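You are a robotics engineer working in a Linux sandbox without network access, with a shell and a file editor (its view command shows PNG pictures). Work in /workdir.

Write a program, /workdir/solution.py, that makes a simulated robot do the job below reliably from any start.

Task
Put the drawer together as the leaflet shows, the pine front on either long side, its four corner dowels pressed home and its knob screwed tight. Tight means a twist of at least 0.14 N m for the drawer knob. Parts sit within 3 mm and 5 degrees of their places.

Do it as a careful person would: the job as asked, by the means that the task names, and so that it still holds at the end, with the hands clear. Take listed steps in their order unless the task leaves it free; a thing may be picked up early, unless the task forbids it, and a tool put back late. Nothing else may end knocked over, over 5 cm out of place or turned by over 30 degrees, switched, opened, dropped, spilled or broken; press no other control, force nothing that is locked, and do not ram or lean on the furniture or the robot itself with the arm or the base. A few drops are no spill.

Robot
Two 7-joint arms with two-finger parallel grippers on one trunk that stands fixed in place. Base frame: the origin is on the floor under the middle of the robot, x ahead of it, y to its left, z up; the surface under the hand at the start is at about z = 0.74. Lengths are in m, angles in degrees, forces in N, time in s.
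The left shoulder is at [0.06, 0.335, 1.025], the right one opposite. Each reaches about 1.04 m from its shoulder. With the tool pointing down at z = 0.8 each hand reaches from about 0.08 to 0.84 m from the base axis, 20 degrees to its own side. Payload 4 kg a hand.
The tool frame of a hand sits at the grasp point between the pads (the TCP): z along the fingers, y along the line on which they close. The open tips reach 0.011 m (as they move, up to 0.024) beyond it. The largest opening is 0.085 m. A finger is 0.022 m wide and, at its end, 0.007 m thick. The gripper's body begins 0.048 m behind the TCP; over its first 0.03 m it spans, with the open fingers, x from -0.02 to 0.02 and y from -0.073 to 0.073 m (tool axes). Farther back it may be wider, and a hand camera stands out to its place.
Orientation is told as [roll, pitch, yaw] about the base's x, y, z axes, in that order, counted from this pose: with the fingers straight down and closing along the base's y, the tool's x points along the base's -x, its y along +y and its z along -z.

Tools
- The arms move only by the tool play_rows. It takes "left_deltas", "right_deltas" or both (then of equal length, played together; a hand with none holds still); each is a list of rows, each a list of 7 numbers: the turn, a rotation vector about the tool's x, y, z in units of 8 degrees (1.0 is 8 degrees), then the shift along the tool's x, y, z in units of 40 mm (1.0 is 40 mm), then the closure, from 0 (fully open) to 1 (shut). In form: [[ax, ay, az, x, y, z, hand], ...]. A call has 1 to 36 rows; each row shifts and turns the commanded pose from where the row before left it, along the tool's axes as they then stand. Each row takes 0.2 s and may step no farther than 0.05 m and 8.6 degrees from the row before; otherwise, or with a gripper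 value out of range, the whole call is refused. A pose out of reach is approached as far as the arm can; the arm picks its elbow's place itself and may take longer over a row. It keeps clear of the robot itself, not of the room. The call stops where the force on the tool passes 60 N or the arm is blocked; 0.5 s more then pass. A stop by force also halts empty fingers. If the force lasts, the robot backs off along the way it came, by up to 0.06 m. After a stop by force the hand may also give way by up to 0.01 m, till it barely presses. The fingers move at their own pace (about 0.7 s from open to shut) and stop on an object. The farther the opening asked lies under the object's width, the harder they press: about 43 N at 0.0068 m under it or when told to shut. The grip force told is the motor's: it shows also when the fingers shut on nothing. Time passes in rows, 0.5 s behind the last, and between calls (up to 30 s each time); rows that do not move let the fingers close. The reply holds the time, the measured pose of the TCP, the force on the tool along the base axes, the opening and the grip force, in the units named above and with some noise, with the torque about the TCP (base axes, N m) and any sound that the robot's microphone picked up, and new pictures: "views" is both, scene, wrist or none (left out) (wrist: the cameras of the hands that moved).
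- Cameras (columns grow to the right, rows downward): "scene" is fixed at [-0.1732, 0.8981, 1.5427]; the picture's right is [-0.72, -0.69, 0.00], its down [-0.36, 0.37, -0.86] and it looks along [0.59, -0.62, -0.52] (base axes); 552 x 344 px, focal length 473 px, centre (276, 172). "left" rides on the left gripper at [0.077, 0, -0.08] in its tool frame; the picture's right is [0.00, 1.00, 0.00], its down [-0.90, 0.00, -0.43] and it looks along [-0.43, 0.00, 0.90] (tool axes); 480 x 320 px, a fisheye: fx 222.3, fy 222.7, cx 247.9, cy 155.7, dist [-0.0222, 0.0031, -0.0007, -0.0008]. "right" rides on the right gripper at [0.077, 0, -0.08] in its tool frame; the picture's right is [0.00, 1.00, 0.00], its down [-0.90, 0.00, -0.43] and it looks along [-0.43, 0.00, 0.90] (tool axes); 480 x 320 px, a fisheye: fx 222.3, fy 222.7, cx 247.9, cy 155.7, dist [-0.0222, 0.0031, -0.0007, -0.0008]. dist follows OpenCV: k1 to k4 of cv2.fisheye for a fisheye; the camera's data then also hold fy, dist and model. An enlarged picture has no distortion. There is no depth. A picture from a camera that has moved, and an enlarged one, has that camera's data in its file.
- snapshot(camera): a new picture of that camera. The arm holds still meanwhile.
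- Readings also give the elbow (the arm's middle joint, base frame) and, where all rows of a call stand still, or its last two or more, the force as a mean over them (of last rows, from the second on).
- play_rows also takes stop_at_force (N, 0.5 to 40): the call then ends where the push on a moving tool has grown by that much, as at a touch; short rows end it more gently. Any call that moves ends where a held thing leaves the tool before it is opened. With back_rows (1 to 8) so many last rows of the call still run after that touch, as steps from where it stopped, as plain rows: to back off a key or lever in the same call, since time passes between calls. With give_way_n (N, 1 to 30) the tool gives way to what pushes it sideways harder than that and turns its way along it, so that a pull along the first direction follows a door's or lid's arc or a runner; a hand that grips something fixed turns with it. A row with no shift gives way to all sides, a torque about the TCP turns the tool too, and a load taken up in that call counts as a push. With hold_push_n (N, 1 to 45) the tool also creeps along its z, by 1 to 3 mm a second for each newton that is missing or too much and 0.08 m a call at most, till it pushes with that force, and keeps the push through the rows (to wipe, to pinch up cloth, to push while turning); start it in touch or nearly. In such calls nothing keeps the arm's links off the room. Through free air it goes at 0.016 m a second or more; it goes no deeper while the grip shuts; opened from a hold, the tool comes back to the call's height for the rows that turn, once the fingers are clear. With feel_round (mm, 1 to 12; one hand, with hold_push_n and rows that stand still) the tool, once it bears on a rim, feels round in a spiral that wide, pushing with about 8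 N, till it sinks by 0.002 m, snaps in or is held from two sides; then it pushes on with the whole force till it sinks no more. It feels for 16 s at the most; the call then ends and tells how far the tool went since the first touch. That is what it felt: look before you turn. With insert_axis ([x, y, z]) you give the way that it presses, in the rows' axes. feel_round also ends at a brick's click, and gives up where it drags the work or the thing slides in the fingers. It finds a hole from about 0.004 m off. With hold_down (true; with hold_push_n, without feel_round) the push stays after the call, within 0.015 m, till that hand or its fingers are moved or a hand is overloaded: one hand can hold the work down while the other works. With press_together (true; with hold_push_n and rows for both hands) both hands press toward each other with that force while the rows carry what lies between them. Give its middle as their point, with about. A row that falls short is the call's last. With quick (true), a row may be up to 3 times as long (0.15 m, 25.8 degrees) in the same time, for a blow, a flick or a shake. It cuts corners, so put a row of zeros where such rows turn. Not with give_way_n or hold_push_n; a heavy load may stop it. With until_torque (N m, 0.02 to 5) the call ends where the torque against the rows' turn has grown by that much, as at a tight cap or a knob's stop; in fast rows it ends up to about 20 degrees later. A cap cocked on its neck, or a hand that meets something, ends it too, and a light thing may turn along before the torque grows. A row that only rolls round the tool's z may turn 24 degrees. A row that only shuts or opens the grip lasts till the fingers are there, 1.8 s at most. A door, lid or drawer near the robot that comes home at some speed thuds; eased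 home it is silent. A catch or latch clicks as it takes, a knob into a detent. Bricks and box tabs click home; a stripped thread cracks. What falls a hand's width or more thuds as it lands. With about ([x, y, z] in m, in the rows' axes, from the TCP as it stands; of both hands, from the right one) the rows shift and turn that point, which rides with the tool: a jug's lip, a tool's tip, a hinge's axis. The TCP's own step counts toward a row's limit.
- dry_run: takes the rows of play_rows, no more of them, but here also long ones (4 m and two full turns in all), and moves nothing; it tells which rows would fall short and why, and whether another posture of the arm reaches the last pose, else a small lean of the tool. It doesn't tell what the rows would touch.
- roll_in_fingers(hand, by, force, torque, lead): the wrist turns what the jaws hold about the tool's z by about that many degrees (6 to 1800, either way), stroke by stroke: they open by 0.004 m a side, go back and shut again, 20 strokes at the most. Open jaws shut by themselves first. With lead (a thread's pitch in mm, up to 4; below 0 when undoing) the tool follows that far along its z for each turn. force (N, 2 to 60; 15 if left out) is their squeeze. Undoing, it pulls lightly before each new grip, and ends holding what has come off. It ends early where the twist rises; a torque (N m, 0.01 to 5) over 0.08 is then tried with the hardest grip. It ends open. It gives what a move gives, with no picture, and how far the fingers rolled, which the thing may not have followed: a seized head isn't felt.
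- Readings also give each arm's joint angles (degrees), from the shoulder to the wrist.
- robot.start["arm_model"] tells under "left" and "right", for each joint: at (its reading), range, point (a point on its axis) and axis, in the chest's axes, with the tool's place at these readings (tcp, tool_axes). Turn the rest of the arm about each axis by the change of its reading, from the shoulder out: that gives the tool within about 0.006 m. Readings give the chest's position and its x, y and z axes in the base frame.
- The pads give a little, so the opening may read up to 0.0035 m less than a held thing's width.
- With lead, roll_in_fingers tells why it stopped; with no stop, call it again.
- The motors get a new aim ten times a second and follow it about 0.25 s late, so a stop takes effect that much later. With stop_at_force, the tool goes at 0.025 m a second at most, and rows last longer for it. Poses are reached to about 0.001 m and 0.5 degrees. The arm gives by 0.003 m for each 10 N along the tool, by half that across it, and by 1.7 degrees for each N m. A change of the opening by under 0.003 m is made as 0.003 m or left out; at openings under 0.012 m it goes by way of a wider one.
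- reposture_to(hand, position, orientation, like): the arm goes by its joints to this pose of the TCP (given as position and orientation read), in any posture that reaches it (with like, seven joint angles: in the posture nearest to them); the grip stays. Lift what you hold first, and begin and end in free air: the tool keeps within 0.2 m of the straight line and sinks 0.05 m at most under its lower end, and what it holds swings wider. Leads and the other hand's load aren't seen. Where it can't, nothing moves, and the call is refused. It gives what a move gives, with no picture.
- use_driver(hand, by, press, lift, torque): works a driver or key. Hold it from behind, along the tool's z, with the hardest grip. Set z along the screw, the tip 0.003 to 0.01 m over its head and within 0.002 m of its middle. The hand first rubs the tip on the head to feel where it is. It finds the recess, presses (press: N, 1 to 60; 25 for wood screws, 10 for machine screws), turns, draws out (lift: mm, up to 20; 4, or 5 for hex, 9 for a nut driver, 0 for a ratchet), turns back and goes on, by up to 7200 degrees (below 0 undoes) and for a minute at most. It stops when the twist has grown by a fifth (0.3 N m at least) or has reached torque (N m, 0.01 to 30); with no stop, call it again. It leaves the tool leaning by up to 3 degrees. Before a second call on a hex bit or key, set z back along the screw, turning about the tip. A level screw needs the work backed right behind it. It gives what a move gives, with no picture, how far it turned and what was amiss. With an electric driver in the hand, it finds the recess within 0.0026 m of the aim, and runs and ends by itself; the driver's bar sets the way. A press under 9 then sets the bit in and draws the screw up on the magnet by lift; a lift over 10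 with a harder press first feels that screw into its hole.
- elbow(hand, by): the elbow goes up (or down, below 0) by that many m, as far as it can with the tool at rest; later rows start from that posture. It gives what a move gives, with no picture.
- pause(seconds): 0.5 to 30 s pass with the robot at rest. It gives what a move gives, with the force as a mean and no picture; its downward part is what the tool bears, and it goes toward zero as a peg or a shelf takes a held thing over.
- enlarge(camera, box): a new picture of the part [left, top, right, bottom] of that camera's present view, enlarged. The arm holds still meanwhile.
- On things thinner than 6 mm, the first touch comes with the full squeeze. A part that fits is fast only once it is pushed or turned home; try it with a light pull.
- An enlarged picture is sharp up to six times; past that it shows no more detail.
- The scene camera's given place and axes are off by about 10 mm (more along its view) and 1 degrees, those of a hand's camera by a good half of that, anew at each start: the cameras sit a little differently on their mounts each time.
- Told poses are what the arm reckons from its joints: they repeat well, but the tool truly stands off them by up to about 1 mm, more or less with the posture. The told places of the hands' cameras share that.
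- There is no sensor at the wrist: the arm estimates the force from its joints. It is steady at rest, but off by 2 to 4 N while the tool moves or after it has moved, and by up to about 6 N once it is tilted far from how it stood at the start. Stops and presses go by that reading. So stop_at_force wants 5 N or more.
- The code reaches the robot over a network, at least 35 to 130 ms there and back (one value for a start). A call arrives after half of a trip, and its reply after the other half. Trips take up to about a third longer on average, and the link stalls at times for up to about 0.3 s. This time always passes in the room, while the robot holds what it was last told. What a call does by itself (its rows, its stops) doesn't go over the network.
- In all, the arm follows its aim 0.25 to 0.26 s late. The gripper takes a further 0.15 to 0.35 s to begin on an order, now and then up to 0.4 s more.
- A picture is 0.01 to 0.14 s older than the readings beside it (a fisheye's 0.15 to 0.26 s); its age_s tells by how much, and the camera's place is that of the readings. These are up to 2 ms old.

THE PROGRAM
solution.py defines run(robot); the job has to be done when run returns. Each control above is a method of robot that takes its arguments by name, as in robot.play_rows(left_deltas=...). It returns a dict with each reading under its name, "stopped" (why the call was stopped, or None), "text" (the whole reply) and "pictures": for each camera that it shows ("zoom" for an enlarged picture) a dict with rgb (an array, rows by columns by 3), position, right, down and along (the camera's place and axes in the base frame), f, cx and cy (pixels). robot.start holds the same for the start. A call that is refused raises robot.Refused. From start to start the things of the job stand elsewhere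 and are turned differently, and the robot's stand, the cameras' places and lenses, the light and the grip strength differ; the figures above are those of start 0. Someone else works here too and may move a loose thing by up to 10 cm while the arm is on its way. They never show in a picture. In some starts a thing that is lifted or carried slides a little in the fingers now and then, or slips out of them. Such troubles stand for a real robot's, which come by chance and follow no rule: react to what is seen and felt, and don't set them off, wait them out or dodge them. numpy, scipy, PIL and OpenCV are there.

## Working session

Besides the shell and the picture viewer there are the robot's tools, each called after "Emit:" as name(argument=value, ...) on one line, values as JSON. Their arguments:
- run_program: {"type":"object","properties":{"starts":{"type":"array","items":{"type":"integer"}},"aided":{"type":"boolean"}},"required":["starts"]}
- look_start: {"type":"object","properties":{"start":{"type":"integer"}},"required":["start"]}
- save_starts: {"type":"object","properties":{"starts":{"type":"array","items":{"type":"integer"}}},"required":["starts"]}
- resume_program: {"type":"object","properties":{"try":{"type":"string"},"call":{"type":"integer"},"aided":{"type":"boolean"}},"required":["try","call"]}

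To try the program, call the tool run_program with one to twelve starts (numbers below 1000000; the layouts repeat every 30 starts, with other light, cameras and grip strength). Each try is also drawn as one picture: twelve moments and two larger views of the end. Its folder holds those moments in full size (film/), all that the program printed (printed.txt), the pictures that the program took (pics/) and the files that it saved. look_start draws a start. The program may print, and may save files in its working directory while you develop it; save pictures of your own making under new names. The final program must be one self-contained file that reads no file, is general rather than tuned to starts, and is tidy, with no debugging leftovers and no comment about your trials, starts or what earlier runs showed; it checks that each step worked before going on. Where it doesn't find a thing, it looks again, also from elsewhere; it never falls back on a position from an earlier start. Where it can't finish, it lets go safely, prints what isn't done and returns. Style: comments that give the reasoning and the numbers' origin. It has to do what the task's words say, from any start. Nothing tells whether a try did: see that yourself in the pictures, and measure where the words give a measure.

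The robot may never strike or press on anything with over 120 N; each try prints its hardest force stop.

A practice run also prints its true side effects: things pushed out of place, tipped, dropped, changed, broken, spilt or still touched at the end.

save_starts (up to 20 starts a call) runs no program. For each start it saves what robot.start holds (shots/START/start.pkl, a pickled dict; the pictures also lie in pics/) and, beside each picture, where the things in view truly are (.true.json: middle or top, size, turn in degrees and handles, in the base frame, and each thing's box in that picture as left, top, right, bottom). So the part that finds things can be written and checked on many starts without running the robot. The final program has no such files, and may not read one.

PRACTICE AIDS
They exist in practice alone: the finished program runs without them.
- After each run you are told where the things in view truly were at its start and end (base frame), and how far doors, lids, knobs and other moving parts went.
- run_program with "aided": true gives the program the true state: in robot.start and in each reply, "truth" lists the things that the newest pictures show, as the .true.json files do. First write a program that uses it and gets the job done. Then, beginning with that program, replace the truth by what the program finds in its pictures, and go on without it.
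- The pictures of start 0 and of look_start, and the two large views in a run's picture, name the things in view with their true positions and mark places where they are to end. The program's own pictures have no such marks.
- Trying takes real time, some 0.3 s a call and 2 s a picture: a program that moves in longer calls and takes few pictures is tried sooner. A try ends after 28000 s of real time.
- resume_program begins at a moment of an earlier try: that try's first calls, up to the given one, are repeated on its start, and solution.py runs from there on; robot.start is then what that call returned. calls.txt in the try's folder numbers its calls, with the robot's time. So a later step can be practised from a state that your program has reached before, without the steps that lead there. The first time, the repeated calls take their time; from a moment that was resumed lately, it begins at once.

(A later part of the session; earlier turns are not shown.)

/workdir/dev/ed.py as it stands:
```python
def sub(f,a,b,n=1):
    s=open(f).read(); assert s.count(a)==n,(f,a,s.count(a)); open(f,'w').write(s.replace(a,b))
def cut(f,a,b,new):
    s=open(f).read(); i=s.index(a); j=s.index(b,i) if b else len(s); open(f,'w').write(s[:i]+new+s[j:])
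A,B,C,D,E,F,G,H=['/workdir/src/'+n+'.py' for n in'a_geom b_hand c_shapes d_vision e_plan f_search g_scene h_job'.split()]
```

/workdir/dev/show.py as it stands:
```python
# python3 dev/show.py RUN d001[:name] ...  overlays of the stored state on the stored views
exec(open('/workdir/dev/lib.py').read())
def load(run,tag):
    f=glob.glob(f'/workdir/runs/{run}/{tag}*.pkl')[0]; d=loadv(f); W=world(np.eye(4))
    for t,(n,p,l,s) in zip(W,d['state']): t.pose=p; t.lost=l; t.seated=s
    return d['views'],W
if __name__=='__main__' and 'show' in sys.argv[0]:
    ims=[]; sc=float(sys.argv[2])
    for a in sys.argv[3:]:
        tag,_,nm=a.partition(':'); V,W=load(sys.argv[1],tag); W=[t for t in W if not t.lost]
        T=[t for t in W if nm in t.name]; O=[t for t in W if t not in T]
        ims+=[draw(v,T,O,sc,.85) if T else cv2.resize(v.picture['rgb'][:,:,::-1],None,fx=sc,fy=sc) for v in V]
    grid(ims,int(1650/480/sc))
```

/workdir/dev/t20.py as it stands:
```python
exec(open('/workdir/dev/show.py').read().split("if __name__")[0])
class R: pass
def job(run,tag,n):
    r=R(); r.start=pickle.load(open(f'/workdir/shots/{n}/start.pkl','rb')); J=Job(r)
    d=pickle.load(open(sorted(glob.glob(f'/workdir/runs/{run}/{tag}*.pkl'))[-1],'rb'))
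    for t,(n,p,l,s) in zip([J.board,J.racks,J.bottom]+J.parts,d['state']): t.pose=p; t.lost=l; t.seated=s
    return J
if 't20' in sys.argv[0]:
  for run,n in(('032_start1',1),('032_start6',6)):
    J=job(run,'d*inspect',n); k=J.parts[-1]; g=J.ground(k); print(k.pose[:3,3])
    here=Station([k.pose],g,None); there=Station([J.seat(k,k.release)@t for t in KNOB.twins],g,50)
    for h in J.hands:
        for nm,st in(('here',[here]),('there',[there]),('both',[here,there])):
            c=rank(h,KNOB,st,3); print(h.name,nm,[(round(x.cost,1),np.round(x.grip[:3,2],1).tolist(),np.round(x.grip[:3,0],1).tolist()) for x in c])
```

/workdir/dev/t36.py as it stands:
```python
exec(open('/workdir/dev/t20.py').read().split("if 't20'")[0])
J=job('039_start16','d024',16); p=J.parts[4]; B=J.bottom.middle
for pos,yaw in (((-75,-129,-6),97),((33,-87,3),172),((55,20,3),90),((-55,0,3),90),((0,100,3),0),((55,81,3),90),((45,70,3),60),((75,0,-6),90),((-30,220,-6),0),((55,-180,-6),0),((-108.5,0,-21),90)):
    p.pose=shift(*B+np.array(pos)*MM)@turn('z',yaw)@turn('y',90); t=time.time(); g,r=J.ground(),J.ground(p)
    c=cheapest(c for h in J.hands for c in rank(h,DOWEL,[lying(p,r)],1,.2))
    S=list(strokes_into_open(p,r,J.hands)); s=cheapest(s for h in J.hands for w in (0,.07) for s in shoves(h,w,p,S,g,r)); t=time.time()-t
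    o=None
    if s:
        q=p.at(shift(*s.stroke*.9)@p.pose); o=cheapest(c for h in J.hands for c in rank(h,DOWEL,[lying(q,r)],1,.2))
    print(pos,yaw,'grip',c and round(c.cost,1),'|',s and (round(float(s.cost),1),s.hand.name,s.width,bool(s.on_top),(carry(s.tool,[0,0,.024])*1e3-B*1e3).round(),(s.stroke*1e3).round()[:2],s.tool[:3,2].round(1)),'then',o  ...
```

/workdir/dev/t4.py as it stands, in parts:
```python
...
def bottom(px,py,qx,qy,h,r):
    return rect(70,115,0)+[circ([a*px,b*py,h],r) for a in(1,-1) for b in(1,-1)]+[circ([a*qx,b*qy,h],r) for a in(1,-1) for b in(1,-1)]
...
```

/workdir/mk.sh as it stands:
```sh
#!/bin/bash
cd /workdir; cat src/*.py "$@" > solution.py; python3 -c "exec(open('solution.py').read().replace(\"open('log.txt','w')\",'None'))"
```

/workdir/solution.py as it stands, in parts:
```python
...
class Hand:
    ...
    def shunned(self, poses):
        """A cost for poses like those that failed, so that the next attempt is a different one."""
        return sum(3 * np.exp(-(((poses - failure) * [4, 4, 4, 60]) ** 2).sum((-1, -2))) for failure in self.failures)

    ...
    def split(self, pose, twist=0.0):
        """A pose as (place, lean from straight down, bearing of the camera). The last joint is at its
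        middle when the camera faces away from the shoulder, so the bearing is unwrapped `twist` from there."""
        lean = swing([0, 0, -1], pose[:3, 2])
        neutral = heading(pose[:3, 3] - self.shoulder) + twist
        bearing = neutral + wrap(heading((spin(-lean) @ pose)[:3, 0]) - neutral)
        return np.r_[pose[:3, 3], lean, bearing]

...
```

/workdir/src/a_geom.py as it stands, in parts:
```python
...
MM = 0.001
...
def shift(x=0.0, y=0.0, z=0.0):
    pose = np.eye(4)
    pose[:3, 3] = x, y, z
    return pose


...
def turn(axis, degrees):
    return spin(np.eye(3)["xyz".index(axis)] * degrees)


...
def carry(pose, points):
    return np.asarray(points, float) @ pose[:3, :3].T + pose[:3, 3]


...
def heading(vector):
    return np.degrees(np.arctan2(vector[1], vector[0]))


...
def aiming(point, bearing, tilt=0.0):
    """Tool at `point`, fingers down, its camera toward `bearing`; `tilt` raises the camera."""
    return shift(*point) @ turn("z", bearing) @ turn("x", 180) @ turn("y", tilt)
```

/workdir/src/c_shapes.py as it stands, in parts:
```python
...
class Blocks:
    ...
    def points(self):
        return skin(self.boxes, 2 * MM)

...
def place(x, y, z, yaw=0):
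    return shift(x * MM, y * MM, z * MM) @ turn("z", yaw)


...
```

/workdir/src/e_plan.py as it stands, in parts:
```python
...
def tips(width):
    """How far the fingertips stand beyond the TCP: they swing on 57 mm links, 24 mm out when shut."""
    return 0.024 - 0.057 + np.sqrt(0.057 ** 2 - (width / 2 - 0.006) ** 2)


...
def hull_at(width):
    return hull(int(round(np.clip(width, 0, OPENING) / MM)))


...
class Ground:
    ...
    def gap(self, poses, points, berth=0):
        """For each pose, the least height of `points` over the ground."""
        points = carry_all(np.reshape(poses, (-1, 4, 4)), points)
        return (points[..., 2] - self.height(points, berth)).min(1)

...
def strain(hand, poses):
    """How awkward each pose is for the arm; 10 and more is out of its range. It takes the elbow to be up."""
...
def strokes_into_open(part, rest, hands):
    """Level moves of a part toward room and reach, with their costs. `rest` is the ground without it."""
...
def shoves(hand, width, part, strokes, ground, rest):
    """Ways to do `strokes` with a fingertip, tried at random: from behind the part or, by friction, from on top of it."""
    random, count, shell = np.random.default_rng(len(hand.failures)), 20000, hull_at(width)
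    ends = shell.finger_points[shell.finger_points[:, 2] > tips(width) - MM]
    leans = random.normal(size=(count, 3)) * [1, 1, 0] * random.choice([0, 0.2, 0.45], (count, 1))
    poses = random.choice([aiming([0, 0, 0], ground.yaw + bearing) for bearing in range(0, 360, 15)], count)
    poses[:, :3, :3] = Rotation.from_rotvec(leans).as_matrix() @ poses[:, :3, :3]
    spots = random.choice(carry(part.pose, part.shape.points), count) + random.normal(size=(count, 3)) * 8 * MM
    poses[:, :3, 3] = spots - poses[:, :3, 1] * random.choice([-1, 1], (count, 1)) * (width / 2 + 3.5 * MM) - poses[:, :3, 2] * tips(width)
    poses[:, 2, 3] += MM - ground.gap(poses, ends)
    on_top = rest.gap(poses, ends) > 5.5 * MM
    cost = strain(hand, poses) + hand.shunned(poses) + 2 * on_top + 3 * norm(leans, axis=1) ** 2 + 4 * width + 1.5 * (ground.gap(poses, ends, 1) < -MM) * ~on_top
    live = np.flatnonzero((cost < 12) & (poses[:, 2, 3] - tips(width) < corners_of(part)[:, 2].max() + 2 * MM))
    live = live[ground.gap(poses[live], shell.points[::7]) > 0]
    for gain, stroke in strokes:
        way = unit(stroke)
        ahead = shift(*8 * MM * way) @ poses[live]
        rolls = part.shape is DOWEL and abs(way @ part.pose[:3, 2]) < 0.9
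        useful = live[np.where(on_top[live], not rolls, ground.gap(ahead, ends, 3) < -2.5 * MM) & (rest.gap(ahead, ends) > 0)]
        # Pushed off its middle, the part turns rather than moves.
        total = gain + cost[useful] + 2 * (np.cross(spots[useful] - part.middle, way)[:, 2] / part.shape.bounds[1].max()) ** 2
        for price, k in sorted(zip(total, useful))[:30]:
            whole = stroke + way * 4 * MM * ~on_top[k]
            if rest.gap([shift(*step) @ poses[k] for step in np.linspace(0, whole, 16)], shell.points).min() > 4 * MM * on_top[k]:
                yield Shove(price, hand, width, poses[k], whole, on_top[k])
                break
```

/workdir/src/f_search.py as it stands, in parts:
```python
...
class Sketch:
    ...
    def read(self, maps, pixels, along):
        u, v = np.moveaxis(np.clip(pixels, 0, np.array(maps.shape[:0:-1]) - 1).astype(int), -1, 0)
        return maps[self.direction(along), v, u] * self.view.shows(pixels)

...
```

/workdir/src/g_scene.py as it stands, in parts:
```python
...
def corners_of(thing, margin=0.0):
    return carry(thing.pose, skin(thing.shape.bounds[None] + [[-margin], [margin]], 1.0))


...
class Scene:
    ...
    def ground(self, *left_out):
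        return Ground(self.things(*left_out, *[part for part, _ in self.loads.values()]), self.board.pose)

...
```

```bash
cd /workdir && cat > /tmp/e.py <<'EOF'
exec(open('/workdir/dev/ed.py').read())
cut(E,'    random, count, shell =','    for gain, stroke in strokes:','''    random, count, shell = np.random.default_rng(len(hand.failures)), 150000, hull_at(width)
    ends = shell.finger_points[shell.finger_points[:, 2] > tips(width) - MM]
    turns = np.array([aiming([0, 0, 0], ground.yaw + bearing, tilt) @ turn("x", roll)
                      for bearing in range(0, 360, 15) for tilt in (-30, -12, 0, 0, 0, 12, 30) for roll in (-25, -12, 0, 12, 25)])
    poses = random.choice(turns[strain(hand, shift(*part.middle) @ turns) < 10], count)
    spots = random.choice(carry(part.pose, part.shape.points), count) + random.normal(size=(count, 3)) * 9 * MM
    poses[:, :3, 3] = spots - poses[:, :3, 1] * random.choice([-1, 1], (count, 1)) * (width / 2 + 3.5 * MM) - poses[:, :3, 2] * tips(width)
    poses[:, 2, 3] += MM - ground.gap(poses, ends)
    live = np.flatnonzero(poses[:, 2, 3] - tips(width) < corners_of(part)[:, 2].max() + 2 * MM)
    live = live[ground.gap(poses[live], shell.corners) > 0]
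    poses, spots = poses[live], spots[live]
    on_top = rest.gap(poses, ends) > 5.5 * MM
    # A fingertip should have a millimetre of play beside the part, or else bear well on it.
    doubtful = np.where(on_top, ground.gap(poses, ends[abs(ends[:, 0]) < 8 * MM], 3) > 3 * MM, ground.gap(poses, ends, 1) < -MM)
    cost = strain(hand, poses) + hand.shunned(poses) + 20 * (1 + poses[:, 2, 2]) + 4 * width + np.where(on_top, 2 + 10 * doubtful, 1.5 * doubtful)
    live = np.argsort(cost)[:(cost < 10).sum()]
    live = np.concatenate([some[ground.gap(poses[some], shell.points[::3]) > 0] for some in np.array_split(live[:60000], 30)])
''')
EOF
python3 /tmp/e.py && time python3 dev/t36.py
```

```text
(-75, -129, -6) 97 grip None | (-0.2, 'right', 0, True, array([ -81., -152.,   -2.]), array([ -9., -35.]), array([-0., -0., -1.])) then 8.5 7.4
(33, -87, 3) 172 grip None | (0.8, 'right', 0, True, array([ 37., -79.,   8.]), array([-36.,   0.]), array([ 0.2, -0. , -1. ])) then None 3.5
(55, 20, 3) 90 grip None | None then None 2.8
(-55, 0, 3) 90 grip None | None then None 2.0
(0, 100, 3) 0 grip None | None then None 2.3
(55, 81, 3) 90 grip None | None then None 1.9
(45, 70, 3) 60 grip None | (-2.2, 'left', 0, True, array([28., 58.,  7.]), array([-37., -37.]), array([-0., -0., -1.])) then 0.9 4.5
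(75, 0, -6) 90 grip None | None then None 1.6
(-30, 220, -6) 0 grip None | None then None 2.2
(55, -180, -6) 0 grip None | None then None 2.0
(-108.5, 0, -21) 90 grip None | (1.2, 'right', 0, False, array([-121.,  -33.,  -23.]), array([ 0., 20.]), array([-0., -0., -1.])) then None 3.1
real	0m34.652s
user	0m32.689s
sys	0m3.866s
```

```bash
cd /workdir && sed -i 's/ground.gap(ahead, ends, 3) < -2.5 \* MM/ground.gap(ahead, ends, 3) < -1.5 * MM/' src/e_plan.py && cat > dev/t37.py <<'EOF'
exec(open('/workdir/dev/t20.py').read().split("if 't20'")[0])
J=job('039_start16','d024',16); p=J.parts[4]; B=J.bottom.pose
print(heading(B[:3,0]),[q.name for q in J.parts if q.seated])
p.pose=B@place(55,20,3,90)@turn('y',90); g,r=J.ground(),J.ground(p)
print([(round(c,1),(s*1e3).round()[:2].tolist()) for c,s in strokes_into_open(p,r,J.hands)])
for w in(.04,.07,.085):
  sh=hull_at(w)
  for roll in(0,8,12,18,25):
    o=[]
    for d in (1,2,3,4):
        T=B@place(58-d,-15,0)@aiming([0,0,0],90)@turn('x',0); 
        for sg in(1,-1):
            T=B@place(58-d,-15,2.5)@turn('y',-roll)@aiming([0,0,0],90*sg)@shift(0,sg*w/2,-tips(w))
            o.append(round(r.gap(T,sh.points)[0]*1e3))
    print(w,roll,o)
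EOF
python3 dev/t37.py; python3 dev/t36.py
```

```text
-0.3896790539392797 ['right side', 'left side', 'back', 'front']
[(np.float64(0.1), [0.0, 16.0]), (np.float64(-1.3), [-10.0, 39.0]), (np.float64(-3.5), [-24.0, 42.0]), (np.float64(-5.0), [-37.0, 37.0]), (np.float64(-5.8), [-42.0, 24.0]), (np.float64(-6.0), [-46.0, 12.0]), (np.float64(-6.1), [-48.0, 0.0]), (np.float64(-6.1), [-46.0, -12.0]), (np.float64(-5.9), [-48.0, -28.0]), (np.float64(-5.6), [-42.0, -42.0]), (np.float64(-4.4), [-30.0, -52.0]), (np.float64(-1.3), [-16.0, -58.0]), (np.float64(0.6), [-0.0, -16.0])]
0.04 0 [-46, -46, -10, -10, -10, -10, -10, -10]
0.04 8 [-46, -46, 2, 2, 2, 2, 2, 2]
0.04 12 [-46, -46, 1, 1, 1, 1, 1, 1]
0.04 18 [-46, -46, 0, 0, 0, 0, 0, 0]
0.04 25 [-46, -46, 0, 0, 0, 0, 0, 0]
0.07 0 [-46, -46, -10, -10, -10, -10, -10, -10]
0.07 8 [-46, -46, -1, -1, -1, -1, -1, -1]
0.07 12 [-46, -46, 1, 1, 1, 1, 1, 1]
0.07 18 [-46, -46, 0, 0, 0, 0, 0, 0]
0.07 25 [-46, -46, 0, 0, 0, 0, 0, 0]
0.085 0 [-46, -46, -10, -10, -10, -10, -10, -10]
0.085 8 [-46, -46, 0, 0, 0, 0, 0, 0]
0.085 12 [-46, -46, 0, 0, 0, 0, 1, 1]
0.085 18 [-46, -46, 0, 0, 0, 0, 0, 0]
0.085 25 [-46, -46, 0, 0, 0, 0, 0, 0]
(-75, -129, -6) 97 grip None | (-0.2, 'right', 0, True, array([ -81., -152.,   -2.]), array([ -9., -35.]), array([-0., -0., -1.])) then 8.5 7.6
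(33, -87, 3) 172 grip None | (0.8, 'right', 0, True, array([ 37., -79.,   8.]), array([-36.,   0.]), array([ 0.2, -0. , -1. ])) then None 3.7
(55, 20, 3) 90 grip None | None then None 2.8
(-55, 0, 3) 90 grip None | None then None 2.3
(0, 100, 3) 0 grip None | None then None 2.5
(55, 81, 3) 90 grip None | None then None 2.3
(45, 70, 3) 60 grip None | (-2.2, 'left', 0, True, array([28., 58.,  7.]), array([-37., -37.]), array([-0., -0., -1.])) then 0.9 4.8
(75, 0, -6) 90 grip None | None then None 1.7
(-30, 220, -6) 0 grip None | None then None 2.4
(55, -180, -6) 0 grip None | None then None 1.9
(-108.5, 0, -21) 90 grip None | (1.2, 'right', 0, False, array([-121.,  -33.,  -23.]), array([ 0., 20.]), array([-0., -0., -1.])) then None 3.3
```

```bash
cd /workdir && cat > /tmp/e.py <<'EOF'
exec(open('/workdir/dev/ed.py').read())
sub(E,'''    poses[:, 2, 3] += MM - ground.gap(poses, ends)
    live = np.flatnonzero(poses[:, 2, 3] - tips(width) < corners_of(part)[:, 2].max() + 2 * MM)
''','''    lift = MM - ground.gap(poses, ends)
    poses[:, 2, 3] += lift
    live = np.flatnonzero(spots[:, 2] + lift < corners_of(part)[:, 2].max() + 3 * MM)
''')
EOF
python3 /tmp/e.py; python3 dev/t36.py
```

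```text
(-75, -129, -6) 97 grip None | (-0.2, 'right', 0, True, array([ -81., -152.,   -2.]), array([ -9., -35.]), array([-0., -0., -1.])) then 8.5 6.7
(33, -87, 3) 172 grip None | (0.8, 'right', 0, True, array([ 37., -79.,   8.]), array([-36.,   0.]), array([ 0.2, -0. , -1. ])) then None 3.9
(55, 20, 3) 90 grip None | (1.4, 'left', 0.07, True, array([88., -4.,  7.]), array([-16., -58.]), array([ 0.2, -0.1, -1. ])) then None 3.2
(-55, 0, 3) 90 grip None | (2.4, 'right', 0.07, True, array([-91., -11.,   9.]), array([ 14., -54.]), array([-0.2,  0.2, -1. ])) then None 2.5
(0, 100, 3) 0 grip None | (2.6, 'left', 0.07, True, array([ -9., 137.,   7.]), array([-15.,  -4.]), array([ 0. ,  0.2, -1. ])) then None 2.7
(55, 81, 3) 90 grip None | (-0.4, 'left', 0.07, True, array([90., 66.,  7.]), array([-16., -58.]), array([ 0.2, -0. , -1. ])) then None 2.3
(45, 70, 3) 60 grip None | (-2.2, 'left', 0, True, array([28., 58.,  7.]), array([-37., -37.]), array([-0., -0., -1.])) then 0.9 4.7
(75, 0, -6) 90 grip None | None then None 1.9
(-30, 220, -6) 0 grip None | None then None 2.0
(55, -180, -6) 0 grip None | None then None 2.0
(-108.5, 0, -21) 90 grip None | (1.2, 'right', 0, False, array([-121.,  -33.,  -23.]), array([ 0., 20.]), array([-0., -0., -1.])) then None 3.5
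```

```bash
cd /workdir && ./mk.sh dev/dbg.py
```

```text
(no output)
```

Emit:
run_program(starts=[57,32,45,55], aided=true)

```text
start 57: the program ran to its end; ended at 1636 s after 770 calls; force stops 0; side effects: none; picture: runs/041_start57/film.png
truly, at the start (base frame, m): drawer side middle [0.75, 0.325, 0.782], turned -90.0 degrees; drawer side middle [0.75, 0.277, 0.782], turned 90.0 degrees; drawer back middle [0.512, -0.001, 0.779], turned 95.0 degrees; pine drawer front middle [0.67, -0.3, 0.779], turned 0.0 degrees; long divider middle [0.67, -0.15, 0.78], turned 0.0 degrees; long divider middle [0.67, -0.188, 0.78], turned 0.0 degrees; short divider middle [0.585, 0.325, 0.78], turned -90.0 degrees; short divider middle [0.585, 0.287, 0.78], turned -90.0 degrees; short divider middle [0.585, 0.249, 0.78], turned -90.0 degrees; short divider middle [0.585, 0.211, 0.78], turned -90.0 degrees; pencil trough middle [0.765, 0.01, 0.764], turned -90.0 degrees; drawer knob middle [0.545, 0.17, 0.767], turned -90.0 degrees; drawer bottom middle [0.615, 0.01, 0.764], turned -90.0 degrees; drawer board middle [0.67, 0.01, 0.756], turned -90.0 degrees
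truly, at the end (base frame, m): drawer side middle [0.616, 0.119, 0.788], turned -90.0 degrees; drawer side middle [0.614, -0.1, 0.788], turned 90.0 degrees; drawer back middle [0.679, 0.009, 0.788], turned 90.0 degrees; pine drawer front middle [0.546, 0.01, 0.788], turned -90.0 degrees; long divider middle [0.645, 0.009, 0.786], turned 90.0 degrees; long divider middle [0.585, 0.009, 0.786], turned 90.0 degrees; short divider middle [0.615, 0.085, 0.786], turned -90.0 degrees; short divider middle [0.615, 0.035, 0.786], turned -90.0 degrees; short divider middle [0.615, -0.017, 0.786], turned -90.0 degrees; short divider middle [0.615, -0.067, 0.786], turned -90.0 degrees; pencil trough middle [0.615, 0.009, 0.801], turned -90.0 degrees; drawer knob middle [0.628, 0.171, 0.767], turned -74.0 degrees; walnut dowel middle [0.551, -0.099, 0.792], turned -167.0 degrees
Trying again: the left hand was stopped: stopped in row 5 (left hand): the held thing left the tool; the commanded pose is now the measured one.
Trying again: the knob had to be moved for a better grip.
Trying again: the knob had to be moved for a better grip.
Trying again: the knob had to be moved for a better grip.
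Trying again: the knob had to be moved for a better grip.
Trying again: the knob had to be moved for a better grip.
Trying again: the knob had to be moved for a better grip.
Trying again: the knob had to be moved for a better grip.
Trying again: the knob had to be moved for a better grip.
Trying again: the knob had to be moved for a better grip.
Trying again: the knob had to be moved for a better grip.
Trying again: the knob had to be moved for a better grip.
Trying again: the knob had to be moved for a better grip.
Trying again: the knob had to be moved for a better grip.
Not done: knob.

start 32: the program ran to its end; ended at 1307 s after 663 calls; force stops 0; side effects: none; picture: runs/041_start32/film.png
truly, at the start (base frame, m): drawer side middle [0.75, 0.275, 0.782], turned -90.0 degrees; drawer side middle [0.75, 0.227, 0.782], turned 90.0 degrees; drawer back middle [0.67, -0.28, 0.782], turned 0.0 degrees; pine drawer front middle [0.67, -0.35, 0.779], turned 0.0 degrees; long divider middle [0.67, -0.2, 0.78], turned 0.0 degrees; long divider middle [0.67, -0.238, 0.78], turned 0.0 degrees; short divider middle [0.585, 0.275, 0.78], turned -90.0 degrees; short divider middle [0.585, 0.237, 0.78], turned -90.0 degrees; short divider middle [0.585, 0.199, 0.78], turned -90.0 degrees; short divider middle [0.585, 0.161, 0.78], turned -90.0 degrees; pencil trough middle [0.725, -0.011, 0.764], turned -89.0 degrees; drawer knob middle [0.545, 0.12, 0.767], turned -90.0 degrees; walnut dowel middle [0.715, 0.172, 0.78], turned -90.0 degrees; walnut dowel middle [0.715, 0.134, 0.78], turned -90.0 degrees; drawer bottom middle [0.615, -0.04, 0.764], turned -90.0 degrees; drawer board middle [0.67, -0.04, 0.756], turned -90.0 degrees
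truly, at the end (base frame, m): drawer side middle [0.616, 0.07, 0.788], turned -90.0 degrees; drawer side middle [0.616, -0.149, 0.788], turned 90.0 degrees; drawer back middle [0.679, -0.04, 0.788], turned 90.0 degrees; pine drawer front middle [0.546, -0.039, 0.788], turned -90.0 degrees; long divider middle [0.646, -0.04, 0.786], turned 90.0 degrees; long divider middle [0.586, -0.04, 0.786], turned 90.0 degrees; short divider middle [0.616, 0.037, 0.786], turned -90.0 degrees; short divider middle [0.615, -0.013, 0.786], turned -90.0 degrees; short divider middle [0.615, -0.065, 0.786], turned -90.0 degrees; short divider middle [0.615, -0.115, 0.786], turned -90.0 degrees; pencil trough middle [0.616, -0.038, 0.801], turned -90.0 degrees; drawer knob middle [0.533, -0.039, 0.788], turned -90.0 degrees; walnut dowel middle [0.552, 0.07, 0.792], turned -108.0 degrees; walnut dowel middle [0.68, 0.07, 0.792], turned -45.0 degrees; walnut dowel middle [0.551, -0.148, 0.792], turned -168.0 degrees; walnut dowel middle [0.679, -0.148, 0.792], turned -78.0 degrees
Trying again: the front has moved.
Trying again: the dowel 2 has moved.
Trying again: the left hand was stopped: stopped in row 7 (left hand): the held thing left the tool; the commanded pose is now the measured one.
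The drawer is assembled.

start 45: the program ran to its end; ended at 1385 s after 737 calls; force stops 2, the hardest at 60 N; side effects: none; picture: runs/041_start45/film.png
truly, at the start (base frame, m): drawer side middle [0.75, 0.225, 0.782], turned -90.0 degrees; drawer side middle [0.75, 0.177, 0.782], turned 90.0 degrees; drawer back middle [0.67, -0.33, 0.782], turned 0.0 degrees; pine drawer front middle [0.67, -0.4, 0.779], turned 0.0 degrees; long divider middle [0.67, -0.25, 0.78], turned 0.0 degrees; long divider middle [0.67, -0.288, 0.78], turned 0.0 degrees; short divider middle [0.585, 0.225, 0.78], turned -90.0 degrees; short divider middle [0.585, 0.187, 0.78], turned -90.0 degrees; short divider middle [0.585, 0.149, 0.78], turned -90.0 degrees; short divider middle [0.585, 0.111, 0.78], turned -90.0 degrees; pencil trough middle [0.791, -0.044, 0.764], turned 96.0 degrees; drawer knob middle [0.545, 0.07, 0.767], turned -90.0 degrees; walnut dowel middle [0.715, 0.122, 0.78], turned -90.0 degrees; walnut dowel middle [0.765, 0.122, 0.78], turned -90.0 degrees; walnut dowel middle [0.715, 0.084, 0.78], turned -90.0 degrees; drawer bottom middle [0.615, -0.09, 0.764], turned -90.0 degrees
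truly, at the end (base frame, m): drawer side middle [0.615, 0.019, 0.788], turned -90.0 degrees; drawer side middle [0.616, -0.199, 0.788], turned 90.0 degrees; drawer back middle [0.68, -0.09, 0.788], turned 90.0 degrees; pine drawer front middle [0.546, -0.09, 0.788], turned -90.0 degrees; long divider middle [0.646, -0.09, 0.786], turned 90.0 degrees; long divider middle [0.586, -0.091, 0.786], turned 90.0 degrees; short divider middle [0.615, -0.014, 0.786], turned -90.0 degrees; short divider middle [0.616, -0.064, 0.786], turned -90.0 degrees; short divider middle [0.616, -0.116, 0.786], turned -90.0 degrees; short divider middle [0.616, -0.166, 0.786], turned -90.0 degrees; pencil trough middle [0.616, -0.09, 0.801], turned -89.0 degrees; drawer knob middle [0.533, -0.09, 0.788], turned -90.0 degrees; walnut dowel middle [0.552, 0.019, 0.792], turned -140.0 degrees; walnut dowel middle [0.68, 0.019, 0.792], turned -59.0 degrees; walnut dowel middle [0.535, -0.215, 0.758], turned -101.0 degrees; walnut dowel middle [0.68, -0.199, 0.792], turned -83.0 degrees
The drawer is assembled.

start 55: the program ran to its end; ended at 6681 s after 2216 calls; force stops 0; side effects: none; picture: runs/041_start55/film.png
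truly, at the start (base frame, m): drawer side middle [0.7, 0.425, 0.782], turned -90.0 degrees; drawer side middle [0.7, 0.377, 0.782], turned 90.0 degrees; drawer back middle [0.62, -0.13, 0.782], turned 0.0 degrees; pine drawer front middle [0.62, -0.2, 0.779], turned 0.0 degrees; long divider middle [0.62, -0.05, 0.78], turned 0.0 degrees; long divider middle [0.62, -0.088, 0.78], turned 0.0 degrees; short divider middle [0.535, 0.425, 0.78], turned -90.0 degrees; short divider middle [0.535, 0.387, 0.78], turned -90.0 degrees; short divider middle [0.535, 0.349, 0.78], turned -90.0 degrees; short divider middle [0.535, 0.311, 0.78], turned -90.0 degrees; pencil trough middle [0.715, 0.11, 0.764], turned -90.0 degrees; drawer knob middle [0.523, 0.253, 0.767], turned 173.0 degrees; drawer bottom middle [0.565, 0.11, 0.764], turned -90.0 degrees; drawer board middle [0.62, 0.11, 0.756], turned -90.0 degrees
truly, at the end (base frame, m): drawer side middle [0.568, 0.279, 0.796], turned -91.0 degrees; drawer side middle [0.562, 0.062, 0.788], turned 89.0 degrees; drawer back middle [0.629, 0.169, 0.792], turned 89.0 degrees; pine drawer front middle [0.495, 0.172, 0.792], turned -91.0 degrees; long divider middle [0.595, 0.169, 0.79], turned -91.0 degrees; long divider middle [0.535, 0.171, 0.79], turned 89.0 degrees; short divider middle [0.567, 0.246, 0.793], turned -91.0 degrees; short divider middle [0.566, 0.197, 0.791], turned -91.0 degrees; short divider middle [0.564, 0.145, 0.789], turned -91.0 degrees; short divider middle [0.563, 0.095, 0.787], turned -91.0 degrees; pencil trough middle [0.566, 0.171, 0.805], turned -91.0 degrees; drawer knob middle [0.483, 0.172, 0.792], turned 89.0 degrees; walnut dowel middle [0.631, 0.278, 0.8], turned -128.0 degrees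; drawer bottom middle [0.565, 0.171, 0.769], turned -91.0 degrees
Trying again: the left hand was stopped: stopped in row 4 (left hand): the held thing left the tool; the commanded pose is now the measured one.
Trying again: the knob has come off.
Trying again: the left side is not home.
Trying again: the left hand was stopped: stopped in row 2 (left hand): the held thing left the tool; the commanded pose is now the measured one.
Trying again: the left hand was stopped: stopped in row 4 (left hand): the held thing left the tool; the commanded pose is now the measured one.
Trying again: the right side had to be moved for a better grip.
Trying again: the right side has moved.
Trying again: the right side had to be moved for a better grip.
Trying again: the fingers met something.
Trying again: the fingers met something.
Trying again: the fingers met something.
Trying again: the fingers met something.
Trying again: the fingers did not get the right side.
Trying again: the fingers met something.
Trying again: the fingers met something.
Trying again: the fingers met something.
Trying again: the left hand was stopped: stopped in row 3 (left hand): the held thing left the tool; the commanded pose is now the measured one.
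Trying again: the fingers did not get the right side.
Not done: right side, left side, back, front, dowel 1, dowel 2, dowel 3, dowel 4, long divider 1, long divider 2, short divider 1, short divider 2, short divider 3, short divider 4, trough, knob.
```

```bash
cd /workdir; grep -n "INSTALL\|RECOVER" runs/041_start57/log.txt | cut -c1-150 | tail -32 | head -8; awk '/INSTALL knob/{f=1} f' runs/041_start57/log.txt | head -50 | cut -c1-250
```

```text
152:[398 714s 707r] INSTALL short divider 2 [585.2 248.  780.5] x[100   0   0] z[  0   0 100]
167:[423 760s 753r] INSTALL short divider 3 [585.1 286.  780.5] x[100   0   0] z[  0   0 100]
184:[453 812s 856r] INSTALL short divider 4 [584.9 324.2 780.3] x[100   0   0] z[  0  -1 100]
194:[481 849s 899r] INSTALL trough [766.1   9.7 764.2] x[  0 100   0] z[  0   0 100]
208:[510 905s 954r] INSTALL knob [545.5 168.8 767.6] x[100   0   0] z[  0  -1 100]
213:[520 926s 973r] RECOVER knob Mishap('the left hand was stopped: stopped in row 5 (left hand): the held thing left the tool; the commanded pose is 
218:[531 955s 1010r] INSTALL knob [654.4 144.6 767.2] x[ 32  19 -93] z[56 75 35]
219:[539 984s 1035r] RECOVER knob Mishap('the knob had to be moved for a better grip')
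[510 905s 954r] INSTALL knob [545.5 168.8 767.6] x[100   0   0] z[  0  -1 100]
[510 905s 954r]  pick cost 2.4 w26 [7. 7.] grip [-9.6  0.  17. ] x[-77   0 -64] z[ 64   0 -77] | left [547.9 178.  784.6] lean[-38.3  10. ] b75 left [512.2   8.7 798.2] lean[  0.2 -50. ] b0
[512 912s 959r]   confirm knob  [-0.3  1.9  0.7 -0.2  0.2  0. ] [28. 84.] 
[517 919s 965r]   grasp 25.5 [-1.2  1.6  1. ]
[520 926s 973r]    stop left stopped in row 5 (left hand): the held thing left the tool; the commanded p F [0.2 0.9 0.8] w 0.0
[520 926s 973r] RECOVER knob Mishap('the left hand was stopped: stopped in row 5 (left hand): the held thing left the tool; the commanded pose is now the measured one')
[521 928s 977r]  survey [540.1 147.5 764.5]
[529 945s 989r]   follow racks [-0.   0.9 -0.  -0.   0.   0.1] [780.  58.  71.]
[529 945s 990r]   follow bottom [ 0.1 -0.7  0.   0.  -0.  -0.2] [952.  65.  74.]
[531 955s 1009r]   seek knob ('[654.4 144.6 767.2] x[ 32  19 -93] z[56 75 35]', [56.53, 0.8]) d053_seek
[531 955s 1010r] INSTALL knob [654.4 144.6 767.2] x[ 32  19 -93] z[56 75 35]
[539 984s 1035r] RECOVER knob Mishap('the knob had to be moved for a better grip')
[540 986s 1036r]  survey [677.  167.2 764.5]
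[548 996s 1045r]   follow racks [-0.1 -0.5  0.   0.  -0.  -0.1] [1316.   68.   71.]
[548 996s 1045r]   follow bottom [-0.1 -0.5  0.   0.   0.  -0.1] [1048.   69.   72.]
[550 1005s 1063r]   seek knob ('[679.8 164.9 768.7] x[-100    0   -1] z[   1    0 -100]', [46.34, 0.83]) d054_seek
[550 1005s 1063r] INSTALL knob [679.8 164.9 768.7] x[-100    0   -1] z[   1    0 -100]
[555 1028s 1084r] RECOVER knob Mishap('the knob had to be moved for a better grip')
[556 1030s 1085r]  survey [659.  176.9 764.5]
[564 1042s 1093r]   follow racks [ 0.  -0.4  0.  -0.   0.  -0. ] [1214.   69.   71.]
[564 1042s 1094r]   follow bottom [ 0.2 -0.5  0.   0.   0.  -0. ] [875.  67.  72.]
[566 1052s 1112r]   seek knob ('[662.5 172.2 768.7] x[-100    0   -1] z[   1    0 -100]', [59.43, 0.78]) d055_seek
[566 1052s 1112r] INSTALL knob [662.5 172.2 768.7] x[-100    0   -1] z[   1    0 -100]
[571 1074s 1129r] RECOVER knob Mishap('the knob had to be moved for a better grip')
[572 1076s 1130r]  survey [648.3 186.4 764.5]
[580 1088s 1138r]   follow racks [-0.1 -0.4  0.   0.  -0.  -0.1] [1253.   71.   73.]
[580 1088s 1139r]   follow bottom [ 0.2 -0.4  0.   0.   0.  -0.1] [856.  68.  71.]
[582 1098s 1157r]   seek knob ('[647.7 181.5 769.2] x[-100    0    2] z[  -2    2 -100]', [54.98, 0.82]) d056_seek
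[582 1098s 1157r] INSTALL knob [647.7 181.5 769.2] x[-100    0    2] z[  -2    2 -100]
[588 1125s 1180r] RECOVER knob Mishap('the knob had to be moved for a better grip')
[589 1127s 1181r]  survey [661.9 195.6 764.5]
[597 1140s 1190r]   follow racks [-0.  -0.4  0.   0.  -0.  -0.1] [1328.   68.   72.]
[597 1140s 1190r]   follow bottom [ 0.1 -0.5  0.   0.   0.  -0.1] [747.  66.  71.]
[599 1150s 1207r]   seek knob ('[659.5 190.3 768.4] x[-100    0   -1] z[   1   -2 -100]', [59.33, 0.72]) d057_seek
[599 1150s 1207r] INSTALL knob [659.5 190.3 768.4] x[-100    0   -1] z[   1   -2 -100]
[605 1177s 1233r] RECOVER knob Mishap('the knob had to be moved for a better grip')
[606 1178s 1234r]  survey [673.6 204.4 764.5]
[614 1194s 1245r]   follow racks [-0.2 -0.4  0.   0.  -0.  -0.1] [1356.   70.   73.]
[614 1194s 1245r]   follow bottom [ 0.1 -0.5  0.   0.   0.  -0. ] [717.  65.  70.]
[616 1203s 1262r]   seek knob ('[668.8 203.8 768.5] x[-100    0   -2] z[   2   -1 -100]', [57.5, 0.74]) d058_seek
[616 1203s 1262r] INSTALL knob [668.8 203.8 768.5] x[-100    0   -2] z[   2   -1 -100]
[624 1232s 1286r] RECOVER knob Mishap('the knob had to be moved for a better grip')
[625 1233s 1287r]  survey [668.8 183.8 764.5]
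[633 1246s 1295r]   follow racks [-0.1 -0.5  0.  -0.   0.  -0.1] [1268.   68.   71.]
[633 1246s 1295r]   follow bottom [ 0.1 -0.6  0.   0.   0.  -0.1] [843.  68.  72.]
[635 1257s 1313r]   seek knob ('[668.8 189.2 769.2] x[-100    0    1] z[  -1    4 -100]', [59.31, 0.8]) d059_seek
[635 1257s 1313r] INSTALL knob [668.8 189.2 769.2] x[-100    0    1] z[  -1    4 -100]
[643 1285s 1336r] RECOVER knob Mishap('the knob had to be moved for a better grip')
[644 1286s 1337r]  survey [648.8 189.2 764.5]
[652 1298s 1346r]   follow racks [-0.1 -0.4  0.  -0.   0.  -0.1] [1261.   71.   73.]
```

```bash
cd /workdir && awk '/INSTALL dowel 1/{f=1} /INSTALL long divider 1/{f=0} f' runs/041_start45/log.txt | cut -c1-330; tail -12 runs/041_start45/log.txt | cut -c1-200
```

```text
[207 399s 385r] INSTALL dowel 1 [716.3  85.2 780.4] x[100   1   0] z[  0   0 100]
[207 399s 386r]  pick cost 1.2 w6 [7. 7.] grip [ 6.9  0.  28. ] x[-87   0  50] z[-50   0 -87] | left [712.7  91.1 808.4] lean[-25.9 -15.3] b-59 left [ 553.6 -193.   838.9] lean[-28.9  -8.1] b-74
[209 403s 388r]   confirm dowel 1  [-1.2 -0.6 -0.1  0.3 -0.   0. ] [12. 79.] 
[212 408s 391r]   grasp 6.0 [ 0.  -2.3  2.4]
[216 421s 402r]   watch right [ 367.2 -246.4  945.4] lean[-13.   -7.5] b-60
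[218 421s 403r]   register [ 0.5 -1.   0.1 -0.1 -0.1  0.2] [ 4.2  1.3  0.3  0.2 -0.   0.1]
[218 421s 403r]   sight [ 0.  -0.3 -2.6 -0.3 -0.9 -0.2] [18. 67.] rel seat [ 0.1  1.4 59.6] d023_sight
[221 422s 406r]   register [ 1.4 -1.   0.  -0.1 -0.1  0.1] [ 4.6 -1.8  0.9 -0.3 -0.   0. ]
[221 422s 406r]   sight [-5.4 -0.9  5.5 -0.2  2.8 -0. ] [17. 70.] rel seat [ 0.5  2.  39.4] d024_sight
[224 424s 408r]   sight [ 0.  -0.2 -0.1  0.1  0.4  0. ] [17. 58.] rel seat [ 0.3  0.4 46.8] d025_sight
[229 432s 415r]    stop left stopped in row 8 (left hand): the force on the tool changed by as much as w F [ 0.3 -2.2  2.1] w 6.0
[231 432s 416r]   register [ 0.2 -0.6  0.1 -0.1 -0.  -0. ] [ 0.3 -1.8 -0.7 -0.1 -0.  -0.4]
[231 432s 416r]   sight [-1.1  1.4 -1.2 -0.1 -0.  -0.1] [11. 68.] rel seat [-1.5  0.9 37.2] d026_sight
[232 449s 455r]     the left tool went since the first touch: [0.0012, 0.0009, -0.0003]
[233 451s 459r]    stop left stopped in row 6 (left hand): the force on the tool changed by as much as w F [-0.8 -1.1  1.8] w 6.0
[235 451s 461r]   sight [-0.  -0.3 -0.3 -0.  -0.3 -0. ] [14. 66.] rel seat [ 0.7  1.1 37. ] d027_sight
[241 456s 465r]   sight [ 2.4  0.1 -3.2  0.1  2.7 -0. ] [18. 63.] rel seat [ 0.5 -0.5 50.9] d028_sight
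[244 458s 467r]   register [ 0.9 -0.7  0.3 -0.  -0.1  0.1] [-0.2 -2.6  2.  -0.3 -0.3 -0. ]
[244 458s 467r]   sight [-1.5 -0.7  0.5 -0.   1.9  0. ] [16. 56.] rel seat [-0.   0.8 45. ] d029_sight
[248 460s 470r]   register [-0.1 -0.6  0.2 -0.1 -0.   0.1] [ 0.8 -2.   1.4 -0.4 -0.2 -0.1]
[248 460s 470r]   sight [-1.2  1.2 -1.3  1.4  1.2 -0. ] [16. 52.] rel seat [-2.   0.7 47.3] d030_sight
[251 465s 476r]    stop left stopped in row 7 (left hand): the force on the tool changed by as much as w F [-0.8 -0.8  1.9] w 6.0
[253 465s 477r]   register [ 1.2 -0.9 -0.1 -0.  -0.1  0.1] [ 0.5 -2.2  0.9 -0.4 -0.3 -0. ]
[253 465s 477r]   sight [ 1.3 -1.8 -1.8 -0.1  0.2  0.1] [16. 50.] rel seat [ 2.2 -0.9 42.6] d031_sight
[254 476s 505r]    stop left stopped in row 2 (left hand): it sank and bears again, or is held from two  F [-0.1 -1.4  2.2] w 6.0
[254 476s 505r]     the left tool went since the first touch: [0.0062, 0.0022, -0.0214]
[257 477s 510r]   register [ 0.5 -0.8 -0.5 -0.  -0.  -0. ] [ 2.2 -1.8  0.8 -0.1 -0.2 -0.2]
[257 477s 510r]   sight [-2.3  1.  -1.2 -0.6  0.7 -0.2] [ 6. 69.] rel seat [ 7.4  2.2 21.4] d032_sight
[264 483s 517r]   register [-0.8 -0.7  0.2 -0.1  0.   0.1] [ 0.6 -2.4  1.4 -0.5 -0.2  0.2]
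[264 483s 517r]   sight [-1.2  1.6 -6.2  1.4 -0.4 -0.2] [15. 50.] rel seat [-2.8  3.  52.3] d033_sight
[267 485s 519r]   register [ 0.7 -0.6  0.2 -0.1 -0.   0. ] [-0.2 -3.   1.8 -0.3 -0.3  0. ]
[267 485s 519r]   sight [-0.7 -0.9 -4.4 -0.2 -4.2  0.2] [15. 59.] rel seat [ 0.1  2.7 50.2] d034_sight
[271 488s 523r]   register [-1.  -0.6  0.1 -0.1  0.1  0. ] [-0.2 -2.9  1.7 -0.3 -0.3 -0.1]
[271 488s 523r]   sight [ 1.4  2.2 -1.5 -0.   0.5 -0.2] [13. 66.] rel seat [-2.3 -1.5 48.5] d035_sight
[275 491s 526r]   register [-0.5 -0.5  0.1 -0.1  0.1  0. ] [ 0.6 -2.5  1.3 -0.5 -0.2  0.2]
[275 491s 526r]   sight [ 1.8 -0.6 -2.  -0.   1.   0. ] [12. 73.] rel seat [ 0.9 -0.5 49.2] d036_sight
[280 500s 536r]   let go [ 0.4 -2.4 19.7] [-0.3 -2.4  4.6]
[284 502s 542r]   register [ 0.7 -1.  -1.   0.1 -0.1  0. ] [ 2.4 -2.8  1.1 -0.2 -0.2 -0.1]
[284 502s 542r]   inspect 0.5 [-0.3  0.1  0.5 -0.1 -0.2  0. ] [5.67, 0.54] d037_inspect
[287 515s 552r]    stop right stopped in row 9 (right hand): the force on the tool changed by as much as  F [-0.8 -0.6  0.8] w 0.0
[295 525s 582r]   pressed   -142/999.2:-1,0,0 100/845.3:-0,-1,-0 9/836.1:-1,-1,1 0/836.0:-3,-2,10 -6/835.9:-6,-3,21 -12/835.8:-8,-4,31 -18/835.7:-11,-5,42 -24/835.6:-13,-7,50 -28/835.6:-13,-7,52 -30/835.6:-15,-7,56 -59/862.9:-2,-1,0 [18. 38.  6. 89. -4. 54.  4.]
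[297 533s 587r]   watch left [503.1 -15.4 871.9] lean[-59.1 -10.4] b-80
[299 533s 588r]   inspect 0.2 [-0.   0.3  0.2 -0.2 -0.1 -0. ] [7.35, 0.83] d038_inspect
[301 537s 594r]    stop right stopped in row 8 (right hand): the force on the tool changed by as much as  F [-1.3 -0.2  1.5] w 0.0
[308 545s 621r]    stop right stopped in row 2 (right hand): the force on the tool passed its limit at 60 F [-4.  -0.7  4. ] w 0.0
[309 547s 623r]   pressed   18/845.0:-0,-1,0 9/836.2:-1,-0,2 0/836.0:-4,-2,10 -6/835.9:-8,-2,21 -12/835.8:-12,-5,32 -18/835.7:-14,-6,42 -24/835.7:-16,-7,51 -28/835.7:-17,-7,53 -31/836.1:-4,-1,4 -25/860.9:-0,-1,1 [18. 38.  6. 89. -4. 53.  4.]
[311 550s 625r]   watch left [503.3 -15.3 871.7] lean[-59.1 -10.4] b-80
[313 550s 626r]   inspect 0.2 [ 0.   0.3  0.2 -0.3 -0.  -0. ] [7.33, 0.82] d039_inspect
[315 554s 630r]    stop right stopped in row 8 (right hand): the force on the tool changed by as much as  F [ 0.8 -2.   1.4] w 0.0
[322 562s 656r]    stop right stopped in row 2 (right hand): the force on the tool passed its limit at 60 F [-1.5 -1.1  5. ] w 0.0
[323 564s 659r]   pressed   16/845.2:-1,1,-0 9/836.0:1,-2,1 0/835.9:-2,-3,12 -6/835.8:-6,-3,22 -12/835.7:-10,-4,33 -18/835.6:-11,-5,43 -23/835.5:-14,-6,50 -28/835.5:-15,-6,53 -31/836.2:-2,-1,5 -25/861.0:0,-0,-1 [18. 38.  5. 89. -4. 54.  4.]
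[325 567s 660r]   watch left [503.3 -15.3 871.7] lean[-59.1 -10.4] b-80
[327 567s 661r]   inspect -0.7 [ 0.1 -0.2 -0.7  0.1  0.2 -0. ] [1.57, 0.84] d040_inspect
[327 567s 661r] INSTALL dowel 2 [766.3  85.6 780.8] x[100   1   0] z[  0   0 100]
[327 567s 662r]  pick cost 2.4 w6 [7. 7.] grip [ 6.9  0.  28. ] x[-87   0  50] z[-50   0 -87] | right [760.3  82.  808.8] lean[ 15.4 -25.9] b31 right [ 678.6 -203.3  838.9] lean[ 21.4 -21. ] b46
[330 576s 667r]   confirm dowel 2  [-0.3 -1.1 -0.3  0.1 -0.2 -0. ] [12. 87.] 
[334 583s 671r]   grasp 6.0 [-2.5  0.4  0.1]
[338 595s 682r]   watch left [550.1 -61.  901.7] lean[-38.4 -46.2] b-40
[340 595s 683r]   sight [ 2.4 -0.1 -1.  -1.2 -0.7 -0.7] [20. 70.] rel seat [ 0.9  0.7 60.3] d041_sight
[346 600s 688r]   sight [-0.7  1.1  0.3 -0.2  1.6 -0.1] [18. 48.] rel seat [ 0.5 -1.1 45.6] d042_sight
[351 609s 700r]   let go [ 0.2  0.4 19.5] [-2.   1.2  4.3]
[355 612s 706r]   inspect 1.2 [-0.1 -0.1  1.2  0.1 -0.1  0. ] [8.11, 0.5] d043_inspect
[357 618s 712r]    stop right stopped in row 9 (right hand): the force on the tool changed by as much as  F [-1.   0.   2.3] w 0.0
[361 623s 725r]     heard: snap
[362 626s 728r]   pressed heard: snap  25/846.1:-1,-2,0 8/838.6:-1,0,2 1/838.1:0,1,8 -6/838.1:-1,0,15 -11/837.9:1,-0,22 -16/836.6:0,0,29 -48/862.5:-1,-1,1 [12. 53.  1. 56. -1. 70.  1.]
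[362 626s 728r] INSTALL dowel 3 [766.1 123.6 780.5] x[100   1   0] z[  0   0 100]
[362 626s 729r]  pick cost 1.1 w6 [7. 7.] grip [ 6.9  0.  28. ] x[-87   0  50] z[-50   0 -87] | left [761.1 128.4 808.5] lean[-21.  -21.6] b-44 left [674.5  21.4 838.9] lean[ -7.5 -29.1] b-14
[364 630s 731r]   confirm dowel 3  [-0.9 -0.9  0.1  0.2 -0.1  0. ] [12. 86.] 
[367 635s 734r]   grasp 6.0 [ 0.8 -1.1  1.7]
[371 646s 744r]   watch right [ 682.4 -165.3  932.3] lean[ 39.  -22.1] b60
[373 646s 745r]   sight [ 0.5 -0.5  1.2 -0.6 -0.3 -0.1] [21. 68.] rel seat [ 0.7  0.4 56.8] d044_sight
[376 648s 747r]   sight [ 0.2  0.1 -0.3  0.3  0.1  0.2] [20. 70.] rel seat [-0.   0.  47.4] d045_sight
[381 656s 755r]   let go [ 0.1  0.1 18.6] [ 0.  -0.1  3.2]
[385 659s 760r]   inspect 0.9 [-0.1  0.1  0.9 -0.1 -0.1 -0. ] [8.35, 0.73] d046_inspect
[387 665s 767r]    stop left stopped in row 9 (left hand): the force on the tool changed by as much as w F [-0.3 -0.6  1. ] w 0.0
[392 672s 785r]     heard: snap
[393 674s 788r]   pressed heard: snap  28/845.3:0,-1,0 7/839.0:-0,-1,1 0/838.7:-1,-0,8 -5/838.4:-0,-0,14 -11/838.2:-2,1,20 -17/837.9:-0,2,26 -22/837.0:-1,2,32 -53/862.2:0,1,0 [24. 66. -9. 29.  8. 86. -2.]
[393 674s 788r] INSTALL dowel 4 [715.9 123.2 780.1] x[100   1   0] z[  0   0 100]
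[393 674s 789r]  pick cost 0.9 w6 [7. 7.] grip [-3.8  0.  29.5] x[97  0 26] z[ 26   0 -97] | left [712.2 124.1 809.7] lean[ -3.7 -14.6] b-14 left [551.3  21.6 840.4] lean[-12.9  -7.6] b-59
[395 677s 791r]   confirm dowel 4  [-0.7 -0.7 -0.1  0.4 -0.1  0. ] [ 9. 80.] 
[399 684s 796r]   grasp 6.0 [1.6 0.5 1.6]
[402 690s 802r]   watch right [ 466.6 -110.4  868.5] lean[ 59.1 -10.4] b80
[404 690s 803r]   register [ 2.1 -0.5 -0.6 -0.   0.   0.2] [ 2.6 -1.2 -1.2 -0.1  0.   0. ]
[404 690s 803r]   sight [ 2.2 -1.4  0.1 -0.2  0.1 -0. ] [16. 80.] rel seat [ 2.1 -0.6 58.4] d047_sight
[409 694s 808r]   register [ 2.  -0.8 -0.6 -0.   0.   0.2] [ 2.5 -1.3 -0.8 -0.1  0.   0. ]
[409 694s 808r]   sight [ 0.3  0.3 -0.2 -0.2 -0.3 -0. ] [17. 77.] rel seat [ 0.4 -0.9 46.6] d048_sight
[413 702s 816r]   let go [ 0.9 -0.  17. ] [ 1.8 -1.   2.5]
[417 705s 820r]   register [ 2.  -1.  -0.2 -0.1  0.   0.3] [ 1.9 -2.1 -0.2 -0.1 -0.   0.2]
[417 705s 820r]   inspect 1.3 [-0.2 -0.1  1.3  0.1 -0.1  0. ] [7.33, 0.81] d049_inspect
[419 710s 825r]    stop left stopped in row 8 (left hand): the force on the tool changed by as much as w F [0.2 0.9 3.5] w 0.0
[422 715s 835r]     heard: snap
[423 717s 838r]   pressed heard: snap  26/846.6:-0,0,1 8/838.8:0,1,4 0/838.4:-1,2,11 -5/838.0:-1,2,19 -10/836.9:-2,3,26 -43/863.3:0,0,1 [ 27.  47. -11.  71.   9.  63.  -6.]
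[718 1344s 1853r]    sweep 2240 33 [ 2.4 -2.2  2.8] 0.1
[719 1348s 1865r]    sweep 2240 20 [0.8 2.6 1.5] 27.0
[720 1349s 1868r] twist 0.36 [ 2.1 -1.6  0.5]
[721 1352s 1869r]    sweep 2240 33 [ 2.1 -2.1  2.7] 0.0
[722 1354s 1870r]    sweep 2240 33 [ 1.8 -2.3  1.7] 0.0
[724 1360s 1874r]   watch right [ 491.  -278.2  868.3] lean[ 52. -30.] b60
[726 1360s 1875r]   register [ 2.4 -0.5 -0.4  0.1  0.2 -0.1] [ 4.2 -0.4 -0.2  0.1  0.4  0. ]
[726 1360s 1875r]   inspect 0.5 [-0.3  0.2  0.5 -0.   0.9 -0.2] [60.12, 0.71] d078_inspect
[726 1360s 1875r]  survey [618.4 -90.  763.9]
[735 1377s 1887r]   follow racks [-2.8  0.6  0.  -0.  -0.   0. ] [798.  30.  71.]
[735 1377s 1888r]   follow bottom [ 0.7 -0.4  0.  -0.  -0.   0.2] [1848.   60.   71.]
[737 1385s 1894r] END
```

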